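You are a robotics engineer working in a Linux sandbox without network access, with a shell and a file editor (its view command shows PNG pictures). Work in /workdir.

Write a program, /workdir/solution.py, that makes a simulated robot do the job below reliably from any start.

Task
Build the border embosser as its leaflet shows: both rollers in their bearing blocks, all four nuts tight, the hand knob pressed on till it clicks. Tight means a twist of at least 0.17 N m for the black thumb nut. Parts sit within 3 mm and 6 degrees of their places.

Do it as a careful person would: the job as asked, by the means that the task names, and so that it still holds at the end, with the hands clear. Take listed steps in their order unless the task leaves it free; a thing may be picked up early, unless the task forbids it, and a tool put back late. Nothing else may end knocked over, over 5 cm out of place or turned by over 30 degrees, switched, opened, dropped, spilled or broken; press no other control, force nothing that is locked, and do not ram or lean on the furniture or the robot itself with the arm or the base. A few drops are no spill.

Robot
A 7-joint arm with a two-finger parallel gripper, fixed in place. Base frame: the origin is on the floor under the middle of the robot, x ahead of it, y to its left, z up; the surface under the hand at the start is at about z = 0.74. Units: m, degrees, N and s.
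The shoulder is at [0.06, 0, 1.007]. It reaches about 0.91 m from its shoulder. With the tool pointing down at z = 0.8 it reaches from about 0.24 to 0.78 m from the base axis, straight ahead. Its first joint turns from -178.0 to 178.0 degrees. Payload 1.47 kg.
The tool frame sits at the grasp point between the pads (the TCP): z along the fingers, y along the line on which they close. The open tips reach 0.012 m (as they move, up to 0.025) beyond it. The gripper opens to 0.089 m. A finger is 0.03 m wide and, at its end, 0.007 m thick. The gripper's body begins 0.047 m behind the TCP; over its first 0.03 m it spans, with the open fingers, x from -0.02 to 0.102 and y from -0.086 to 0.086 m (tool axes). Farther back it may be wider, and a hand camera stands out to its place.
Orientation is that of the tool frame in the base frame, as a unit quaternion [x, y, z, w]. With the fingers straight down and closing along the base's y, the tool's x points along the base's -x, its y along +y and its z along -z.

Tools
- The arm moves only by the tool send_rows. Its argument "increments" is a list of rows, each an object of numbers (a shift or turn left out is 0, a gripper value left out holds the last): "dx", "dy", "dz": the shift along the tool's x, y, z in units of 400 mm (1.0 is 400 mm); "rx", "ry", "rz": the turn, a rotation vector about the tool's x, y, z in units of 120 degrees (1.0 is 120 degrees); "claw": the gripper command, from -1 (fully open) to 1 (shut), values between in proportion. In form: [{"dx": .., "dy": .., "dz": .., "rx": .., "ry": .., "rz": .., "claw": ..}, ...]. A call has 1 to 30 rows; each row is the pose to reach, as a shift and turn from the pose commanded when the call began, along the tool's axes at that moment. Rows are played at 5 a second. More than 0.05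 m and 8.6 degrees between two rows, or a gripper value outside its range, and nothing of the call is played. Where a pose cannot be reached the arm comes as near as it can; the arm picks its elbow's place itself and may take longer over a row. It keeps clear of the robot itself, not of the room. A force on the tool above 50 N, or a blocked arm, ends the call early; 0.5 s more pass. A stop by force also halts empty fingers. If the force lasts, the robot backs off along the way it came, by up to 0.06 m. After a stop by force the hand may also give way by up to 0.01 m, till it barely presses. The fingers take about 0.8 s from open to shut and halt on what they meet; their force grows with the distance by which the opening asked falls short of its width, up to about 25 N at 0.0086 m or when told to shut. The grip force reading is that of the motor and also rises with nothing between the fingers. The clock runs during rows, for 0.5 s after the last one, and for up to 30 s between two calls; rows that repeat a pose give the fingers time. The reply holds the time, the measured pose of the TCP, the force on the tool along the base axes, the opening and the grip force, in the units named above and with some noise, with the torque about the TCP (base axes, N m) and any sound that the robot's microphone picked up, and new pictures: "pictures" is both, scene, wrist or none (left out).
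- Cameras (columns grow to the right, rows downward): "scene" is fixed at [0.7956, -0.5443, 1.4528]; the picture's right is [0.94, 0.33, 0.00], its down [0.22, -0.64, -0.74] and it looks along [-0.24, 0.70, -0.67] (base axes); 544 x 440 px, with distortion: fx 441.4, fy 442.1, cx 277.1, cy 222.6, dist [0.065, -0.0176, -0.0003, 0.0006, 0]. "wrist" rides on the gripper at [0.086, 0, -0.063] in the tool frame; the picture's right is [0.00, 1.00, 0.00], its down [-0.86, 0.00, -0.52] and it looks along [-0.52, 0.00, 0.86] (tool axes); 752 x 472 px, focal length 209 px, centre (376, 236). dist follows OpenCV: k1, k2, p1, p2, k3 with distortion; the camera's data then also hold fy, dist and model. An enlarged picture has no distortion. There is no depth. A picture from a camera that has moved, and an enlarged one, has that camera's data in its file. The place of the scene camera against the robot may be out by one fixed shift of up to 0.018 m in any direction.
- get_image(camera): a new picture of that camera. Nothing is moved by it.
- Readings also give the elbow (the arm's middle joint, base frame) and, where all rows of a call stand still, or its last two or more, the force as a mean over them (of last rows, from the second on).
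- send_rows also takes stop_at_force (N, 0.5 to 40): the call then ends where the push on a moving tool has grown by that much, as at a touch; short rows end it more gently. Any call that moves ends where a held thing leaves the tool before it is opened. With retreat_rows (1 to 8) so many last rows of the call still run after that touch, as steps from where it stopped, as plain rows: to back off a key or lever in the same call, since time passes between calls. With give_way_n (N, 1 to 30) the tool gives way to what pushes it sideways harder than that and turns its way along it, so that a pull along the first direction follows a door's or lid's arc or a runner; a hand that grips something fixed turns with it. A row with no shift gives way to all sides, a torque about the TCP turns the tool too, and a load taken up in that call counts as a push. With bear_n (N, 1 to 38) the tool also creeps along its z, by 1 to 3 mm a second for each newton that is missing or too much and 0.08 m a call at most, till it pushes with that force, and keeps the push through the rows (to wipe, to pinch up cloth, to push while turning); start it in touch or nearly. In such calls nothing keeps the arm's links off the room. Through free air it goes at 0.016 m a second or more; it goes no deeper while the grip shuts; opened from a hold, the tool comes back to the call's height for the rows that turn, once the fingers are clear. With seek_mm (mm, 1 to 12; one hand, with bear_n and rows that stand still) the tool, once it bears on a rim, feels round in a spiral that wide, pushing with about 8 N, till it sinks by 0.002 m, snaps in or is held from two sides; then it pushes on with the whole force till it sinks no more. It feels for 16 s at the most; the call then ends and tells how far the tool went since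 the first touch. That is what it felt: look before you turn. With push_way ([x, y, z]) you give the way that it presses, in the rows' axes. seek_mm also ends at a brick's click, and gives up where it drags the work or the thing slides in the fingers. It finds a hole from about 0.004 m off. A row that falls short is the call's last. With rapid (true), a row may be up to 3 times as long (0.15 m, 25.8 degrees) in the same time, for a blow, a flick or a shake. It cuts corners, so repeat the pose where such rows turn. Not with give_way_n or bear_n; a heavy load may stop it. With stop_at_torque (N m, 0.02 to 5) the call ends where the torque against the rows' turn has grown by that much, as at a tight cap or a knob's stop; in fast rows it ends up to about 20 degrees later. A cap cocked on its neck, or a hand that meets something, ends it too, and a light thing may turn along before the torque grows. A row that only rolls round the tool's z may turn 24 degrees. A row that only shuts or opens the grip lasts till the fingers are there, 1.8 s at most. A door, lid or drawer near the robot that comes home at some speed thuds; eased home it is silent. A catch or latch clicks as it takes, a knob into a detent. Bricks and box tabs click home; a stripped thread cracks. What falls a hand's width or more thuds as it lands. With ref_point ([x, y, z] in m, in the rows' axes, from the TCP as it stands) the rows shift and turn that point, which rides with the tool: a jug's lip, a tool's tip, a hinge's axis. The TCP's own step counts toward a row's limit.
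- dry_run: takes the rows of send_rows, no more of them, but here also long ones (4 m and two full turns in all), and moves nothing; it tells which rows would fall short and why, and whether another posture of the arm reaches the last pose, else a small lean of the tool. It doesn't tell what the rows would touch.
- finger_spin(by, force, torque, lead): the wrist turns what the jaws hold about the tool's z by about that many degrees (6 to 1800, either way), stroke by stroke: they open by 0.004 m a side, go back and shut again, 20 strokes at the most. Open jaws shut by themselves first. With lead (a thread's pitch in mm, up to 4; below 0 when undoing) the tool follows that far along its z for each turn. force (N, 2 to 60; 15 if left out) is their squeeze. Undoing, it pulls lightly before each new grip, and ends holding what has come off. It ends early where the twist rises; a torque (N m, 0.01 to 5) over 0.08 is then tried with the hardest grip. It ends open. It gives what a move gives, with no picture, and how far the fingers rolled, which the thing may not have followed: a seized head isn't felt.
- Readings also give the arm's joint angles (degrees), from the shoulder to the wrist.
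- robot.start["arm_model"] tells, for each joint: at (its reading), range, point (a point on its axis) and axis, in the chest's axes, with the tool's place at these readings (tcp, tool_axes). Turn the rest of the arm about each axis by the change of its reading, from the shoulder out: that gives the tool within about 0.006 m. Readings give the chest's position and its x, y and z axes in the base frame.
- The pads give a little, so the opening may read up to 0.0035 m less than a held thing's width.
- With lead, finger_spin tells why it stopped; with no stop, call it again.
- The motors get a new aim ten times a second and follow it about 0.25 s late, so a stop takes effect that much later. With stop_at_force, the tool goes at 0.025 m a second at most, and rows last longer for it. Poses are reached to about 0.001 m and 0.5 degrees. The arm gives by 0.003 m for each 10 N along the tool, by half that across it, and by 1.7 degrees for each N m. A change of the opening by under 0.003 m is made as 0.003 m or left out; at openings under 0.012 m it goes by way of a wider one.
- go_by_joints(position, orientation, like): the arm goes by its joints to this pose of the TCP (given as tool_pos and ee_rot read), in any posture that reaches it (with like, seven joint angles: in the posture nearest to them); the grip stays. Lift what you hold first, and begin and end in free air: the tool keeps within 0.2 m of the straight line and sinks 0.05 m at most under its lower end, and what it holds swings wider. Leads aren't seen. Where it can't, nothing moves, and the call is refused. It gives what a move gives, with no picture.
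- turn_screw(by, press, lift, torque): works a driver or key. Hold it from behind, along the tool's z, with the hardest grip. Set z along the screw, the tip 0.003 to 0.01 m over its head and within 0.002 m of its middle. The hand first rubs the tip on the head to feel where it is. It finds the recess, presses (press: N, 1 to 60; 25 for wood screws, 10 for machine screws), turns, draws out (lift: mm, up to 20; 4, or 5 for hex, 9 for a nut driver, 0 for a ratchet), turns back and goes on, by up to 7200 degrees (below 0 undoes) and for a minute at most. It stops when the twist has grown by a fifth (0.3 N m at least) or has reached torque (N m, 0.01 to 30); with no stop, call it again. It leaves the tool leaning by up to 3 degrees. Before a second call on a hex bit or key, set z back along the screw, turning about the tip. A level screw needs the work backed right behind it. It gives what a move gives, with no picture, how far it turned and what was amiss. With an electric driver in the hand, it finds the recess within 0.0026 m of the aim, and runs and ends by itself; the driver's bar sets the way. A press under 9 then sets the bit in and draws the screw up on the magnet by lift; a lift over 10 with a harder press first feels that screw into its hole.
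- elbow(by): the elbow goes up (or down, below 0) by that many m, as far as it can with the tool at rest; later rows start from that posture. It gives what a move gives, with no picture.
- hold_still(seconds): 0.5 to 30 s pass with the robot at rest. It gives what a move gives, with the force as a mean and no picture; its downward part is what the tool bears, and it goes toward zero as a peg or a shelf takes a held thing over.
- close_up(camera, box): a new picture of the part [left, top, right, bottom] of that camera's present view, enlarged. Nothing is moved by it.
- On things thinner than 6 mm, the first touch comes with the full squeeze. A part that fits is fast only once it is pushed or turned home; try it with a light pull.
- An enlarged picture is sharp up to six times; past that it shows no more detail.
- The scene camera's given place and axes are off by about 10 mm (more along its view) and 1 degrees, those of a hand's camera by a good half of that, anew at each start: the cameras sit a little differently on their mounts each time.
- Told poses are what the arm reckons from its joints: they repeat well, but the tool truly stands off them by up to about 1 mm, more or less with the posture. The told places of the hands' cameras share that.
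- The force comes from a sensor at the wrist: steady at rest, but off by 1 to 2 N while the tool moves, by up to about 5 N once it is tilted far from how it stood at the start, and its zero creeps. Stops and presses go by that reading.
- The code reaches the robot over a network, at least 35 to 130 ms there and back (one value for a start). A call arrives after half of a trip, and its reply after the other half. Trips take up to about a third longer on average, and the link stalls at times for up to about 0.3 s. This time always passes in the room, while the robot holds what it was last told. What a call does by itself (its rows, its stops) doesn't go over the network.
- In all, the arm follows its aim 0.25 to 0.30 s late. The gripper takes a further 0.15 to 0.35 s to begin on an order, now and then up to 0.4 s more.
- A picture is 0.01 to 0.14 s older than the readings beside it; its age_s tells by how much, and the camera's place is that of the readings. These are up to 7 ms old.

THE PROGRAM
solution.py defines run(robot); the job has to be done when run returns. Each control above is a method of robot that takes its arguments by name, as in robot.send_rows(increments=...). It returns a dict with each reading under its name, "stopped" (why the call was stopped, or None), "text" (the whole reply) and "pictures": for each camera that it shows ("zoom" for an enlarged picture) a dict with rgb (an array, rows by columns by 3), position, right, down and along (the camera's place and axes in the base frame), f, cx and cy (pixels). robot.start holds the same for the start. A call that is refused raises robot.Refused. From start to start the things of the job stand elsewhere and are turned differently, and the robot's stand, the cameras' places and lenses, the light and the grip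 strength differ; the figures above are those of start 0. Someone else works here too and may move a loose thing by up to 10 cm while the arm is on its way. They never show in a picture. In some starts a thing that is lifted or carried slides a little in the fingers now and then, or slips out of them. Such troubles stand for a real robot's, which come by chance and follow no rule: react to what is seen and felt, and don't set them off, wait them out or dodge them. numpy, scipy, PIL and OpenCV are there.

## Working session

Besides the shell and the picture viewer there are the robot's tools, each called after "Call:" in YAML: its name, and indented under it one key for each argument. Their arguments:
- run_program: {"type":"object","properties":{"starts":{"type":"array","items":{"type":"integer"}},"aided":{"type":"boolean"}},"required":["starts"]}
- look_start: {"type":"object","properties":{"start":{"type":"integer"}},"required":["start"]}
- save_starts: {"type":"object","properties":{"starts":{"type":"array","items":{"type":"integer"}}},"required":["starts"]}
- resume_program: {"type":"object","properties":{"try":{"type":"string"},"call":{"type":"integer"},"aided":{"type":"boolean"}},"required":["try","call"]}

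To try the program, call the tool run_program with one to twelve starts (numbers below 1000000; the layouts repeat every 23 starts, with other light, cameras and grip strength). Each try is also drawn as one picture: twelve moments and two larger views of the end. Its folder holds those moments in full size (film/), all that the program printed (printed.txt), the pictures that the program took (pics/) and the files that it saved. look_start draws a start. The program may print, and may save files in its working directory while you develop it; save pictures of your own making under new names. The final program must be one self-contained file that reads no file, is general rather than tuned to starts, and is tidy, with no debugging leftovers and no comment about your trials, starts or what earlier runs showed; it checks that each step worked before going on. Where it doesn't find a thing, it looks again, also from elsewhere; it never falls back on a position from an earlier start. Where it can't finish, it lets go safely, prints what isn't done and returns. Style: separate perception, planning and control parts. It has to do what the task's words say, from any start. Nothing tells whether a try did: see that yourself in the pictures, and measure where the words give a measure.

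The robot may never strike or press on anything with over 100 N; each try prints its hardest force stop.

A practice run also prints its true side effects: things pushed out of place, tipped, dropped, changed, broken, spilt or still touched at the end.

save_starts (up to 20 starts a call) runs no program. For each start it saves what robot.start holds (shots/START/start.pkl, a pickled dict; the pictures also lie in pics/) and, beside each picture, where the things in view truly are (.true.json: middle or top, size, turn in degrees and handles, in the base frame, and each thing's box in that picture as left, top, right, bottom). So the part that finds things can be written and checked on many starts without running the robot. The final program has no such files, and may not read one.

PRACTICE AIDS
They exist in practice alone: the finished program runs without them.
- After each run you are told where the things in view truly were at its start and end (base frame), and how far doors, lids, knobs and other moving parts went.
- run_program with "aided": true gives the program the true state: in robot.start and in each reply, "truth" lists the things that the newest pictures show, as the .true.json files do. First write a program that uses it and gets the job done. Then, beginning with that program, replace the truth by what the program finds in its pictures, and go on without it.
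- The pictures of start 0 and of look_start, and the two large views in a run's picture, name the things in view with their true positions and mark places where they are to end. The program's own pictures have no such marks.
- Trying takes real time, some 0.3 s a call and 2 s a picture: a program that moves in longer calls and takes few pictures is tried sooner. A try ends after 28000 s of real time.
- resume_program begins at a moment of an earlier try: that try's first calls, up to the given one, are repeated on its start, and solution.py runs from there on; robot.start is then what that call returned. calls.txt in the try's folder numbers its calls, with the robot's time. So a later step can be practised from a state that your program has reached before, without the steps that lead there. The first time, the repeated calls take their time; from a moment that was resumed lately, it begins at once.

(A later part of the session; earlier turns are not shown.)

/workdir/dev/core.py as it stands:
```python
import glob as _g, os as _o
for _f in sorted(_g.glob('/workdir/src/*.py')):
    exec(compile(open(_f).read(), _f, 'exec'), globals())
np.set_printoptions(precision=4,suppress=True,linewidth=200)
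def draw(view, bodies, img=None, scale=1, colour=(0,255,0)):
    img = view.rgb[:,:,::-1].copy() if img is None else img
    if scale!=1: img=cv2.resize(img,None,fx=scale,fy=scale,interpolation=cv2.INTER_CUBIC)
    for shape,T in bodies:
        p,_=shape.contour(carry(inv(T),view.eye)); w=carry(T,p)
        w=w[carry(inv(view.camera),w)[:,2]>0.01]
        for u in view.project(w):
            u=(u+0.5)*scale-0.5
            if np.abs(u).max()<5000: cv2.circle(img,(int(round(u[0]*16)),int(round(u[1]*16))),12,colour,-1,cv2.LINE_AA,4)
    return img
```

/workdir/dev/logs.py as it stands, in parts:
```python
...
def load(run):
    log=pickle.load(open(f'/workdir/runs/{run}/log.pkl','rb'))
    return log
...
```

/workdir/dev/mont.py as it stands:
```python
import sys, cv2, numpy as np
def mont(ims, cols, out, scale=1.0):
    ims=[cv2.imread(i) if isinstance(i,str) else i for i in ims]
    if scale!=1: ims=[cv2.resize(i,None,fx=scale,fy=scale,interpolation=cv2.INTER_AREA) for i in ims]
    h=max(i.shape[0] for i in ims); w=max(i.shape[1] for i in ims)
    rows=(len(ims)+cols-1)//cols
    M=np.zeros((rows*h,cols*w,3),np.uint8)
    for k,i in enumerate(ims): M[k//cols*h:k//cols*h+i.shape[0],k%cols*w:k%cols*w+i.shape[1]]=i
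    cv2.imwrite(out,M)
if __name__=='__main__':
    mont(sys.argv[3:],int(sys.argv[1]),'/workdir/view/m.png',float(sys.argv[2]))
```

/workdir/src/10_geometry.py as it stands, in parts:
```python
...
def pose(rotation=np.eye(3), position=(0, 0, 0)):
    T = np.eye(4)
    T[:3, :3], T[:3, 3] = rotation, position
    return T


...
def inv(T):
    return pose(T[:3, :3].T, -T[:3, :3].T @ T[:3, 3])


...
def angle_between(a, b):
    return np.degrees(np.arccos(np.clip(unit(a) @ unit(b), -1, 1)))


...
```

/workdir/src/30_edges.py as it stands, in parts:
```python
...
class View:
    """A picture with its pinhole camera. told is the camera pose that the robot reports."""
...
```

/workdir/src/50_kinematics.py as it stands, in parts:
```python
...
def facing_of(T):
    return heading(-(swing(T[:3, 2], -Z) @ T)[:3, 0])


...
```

```bash
cd /workdir; cat > /tmp/a.py <<'E'
import sys,json,pickle; sys.path.insert(0,'/workdir/dev')
from core import *
for s in range(12):
    st=pickle.load(open(f'shots/{s}/start.pkl','rb')); th=json.load(open(f'shots/{s}/pics/000_scene.true.json'))['things']
    g=[t for t in th if 'gold' in t['name']]
    T=pose(Rotation.from_quat(st['ee_rot']).as_matrix(),st['tool_pos']); v=View(st['pictures']['wrist'])
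    print(s,st['tool_pos'],'facing %.0f lean %.0f'%(facing_of(T),angle_between(T[:3,2],-Z)),st['joint angles'],'base~',(np.array(g[0]['centre'][:2])+[-0.175,0.2]) if g else None,(inv(T)@v.told)[:3,3]*1000,v.f, st['chest position'])
E
python3 /tmp/a.py; python3 dev/mont.py 4 0.72 shots/{1,2,3,4,6,7,8,9,10,11,5,0}/pics/000_scene.png
```

```text
0 [0.4381, 0.3048, 1.0148] facing -0 lean 0 [35.9, 1.6, 3.0, 107.1, -0.1, 71.3, -141.0] base~ [0.619 0.233] [ 85.8  -0.3 -64.6] 208.6 [0.0, -0.0, 1.0071]
1 [0.4627, 0.0118, 0.9922] facing 0 lean 0 [88.1, 61.5, -116.1, 122.2, 52.3, 94.2, 137.7] base~ [0.549 0.233] [ 86.4998   0.173  -64.3   ] 208.6 [-0.0001, -0.0001, 1.0071]
2 [0.4422, -0.1368, 1.0285] facing 0 lean 0 [-104.6, -45.2, 62.2, 118.6, 38.9, 87.3, 126.3] base~ [0.549 0.233] [ 88.999   0.578 -62.6  ] 208.6 [-0.0001, 0.0001, 1.0071]
3 [0.3042, 0.2292, 0.9881] facing 0 lean 0 [45.5, -27.2, -2.0, 139.2, -1.0, 68.1, -135.9] base~ [0.549 0.304] [ 86.028    0.8423 -64.7297] 208.6 [-0.0, 0.0001, 1.0069]
4 [0.3875, 0.367, 1.0834] facing -0 lean 0 [47.1, 2.8, 1.2, 94.5, -0.2, 82.8, -131.5] base~ [0.513 0.339] [ 86.7995  -0.4024 -64.3995] 208.6 [0.0001, 0.0001, 1.0069]
5 [0.2695, 0.2841, 0.995] facing -0 lean 0 [53.7, -23.8, -0.2, 135.5, 0.0, 68.2, -126.4] base~ [0.478 0.304] [ 85.5      0.0284 -64.2001] 208.6 [0.0, 0.0001, 1.0071]
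6 [0.126, 0.4508, 1.0329] facing -0 lean 0 [78.7, -4.5, 2.8, 111.1, 0.2, 73.4, -98.5] base~ [0.513 0.339] [ 86.   -0.5 -64.3] 208.6 [0.0001, 0.0, 1.007]
7 [0.446, -0.1242, 1.0458] facing -0 lean 0 [-101.6, -43.0, 60.7, 116.2, 36.5, 88.6, 129.9] base~ [0.584 0.268] [ 85.9  -0.5 -64.4] 208.6 [-0.0, 0.0001, 1.0071]
8 [0.4747, 0.0509, 1.0065] facing -0 lean 0 [89.3, -38.0, -65.7, 120.2, -34.8, 79.8, -143.8] base~ [0.549 0.445] [ 86.4      0.4712 -64.4011] 208.6 [0.0001, -0.0, 1.0072]
9 [0.508, 0.0127, 1.0279] facing 0 lean 0 [90.6, -33.0, -71.9, 111.7, -31.6, 81.1, -152.9] base~ [0.584 0.339] [ 86.3705   0.4729 -64.4729] 208.6 [0.0001, -0.0001, 1.0069]
10 [0.1755, 0.3865, 0.999] facing 0 lean 0 [74.0, -13.8, -0.6, 126.0, -0.2, 67.8, -106.5] base~ [0.443 0.339] [ 86.4008  -0.3562 -64.4992] 208.6 [0.0001, -0.0001, 1.007]
11 [0.3385, 0.1717, 1.0847] facing 0 lean 0 [53.5, -30.7, -16.1, 124.7, -8.2, 85.1, -139.8] base~ [0.513 0.41 ] [ 85.3004  -0.1294 -64.6   ] 208.6 [0.0001, -0.0001, 1.0068]
```

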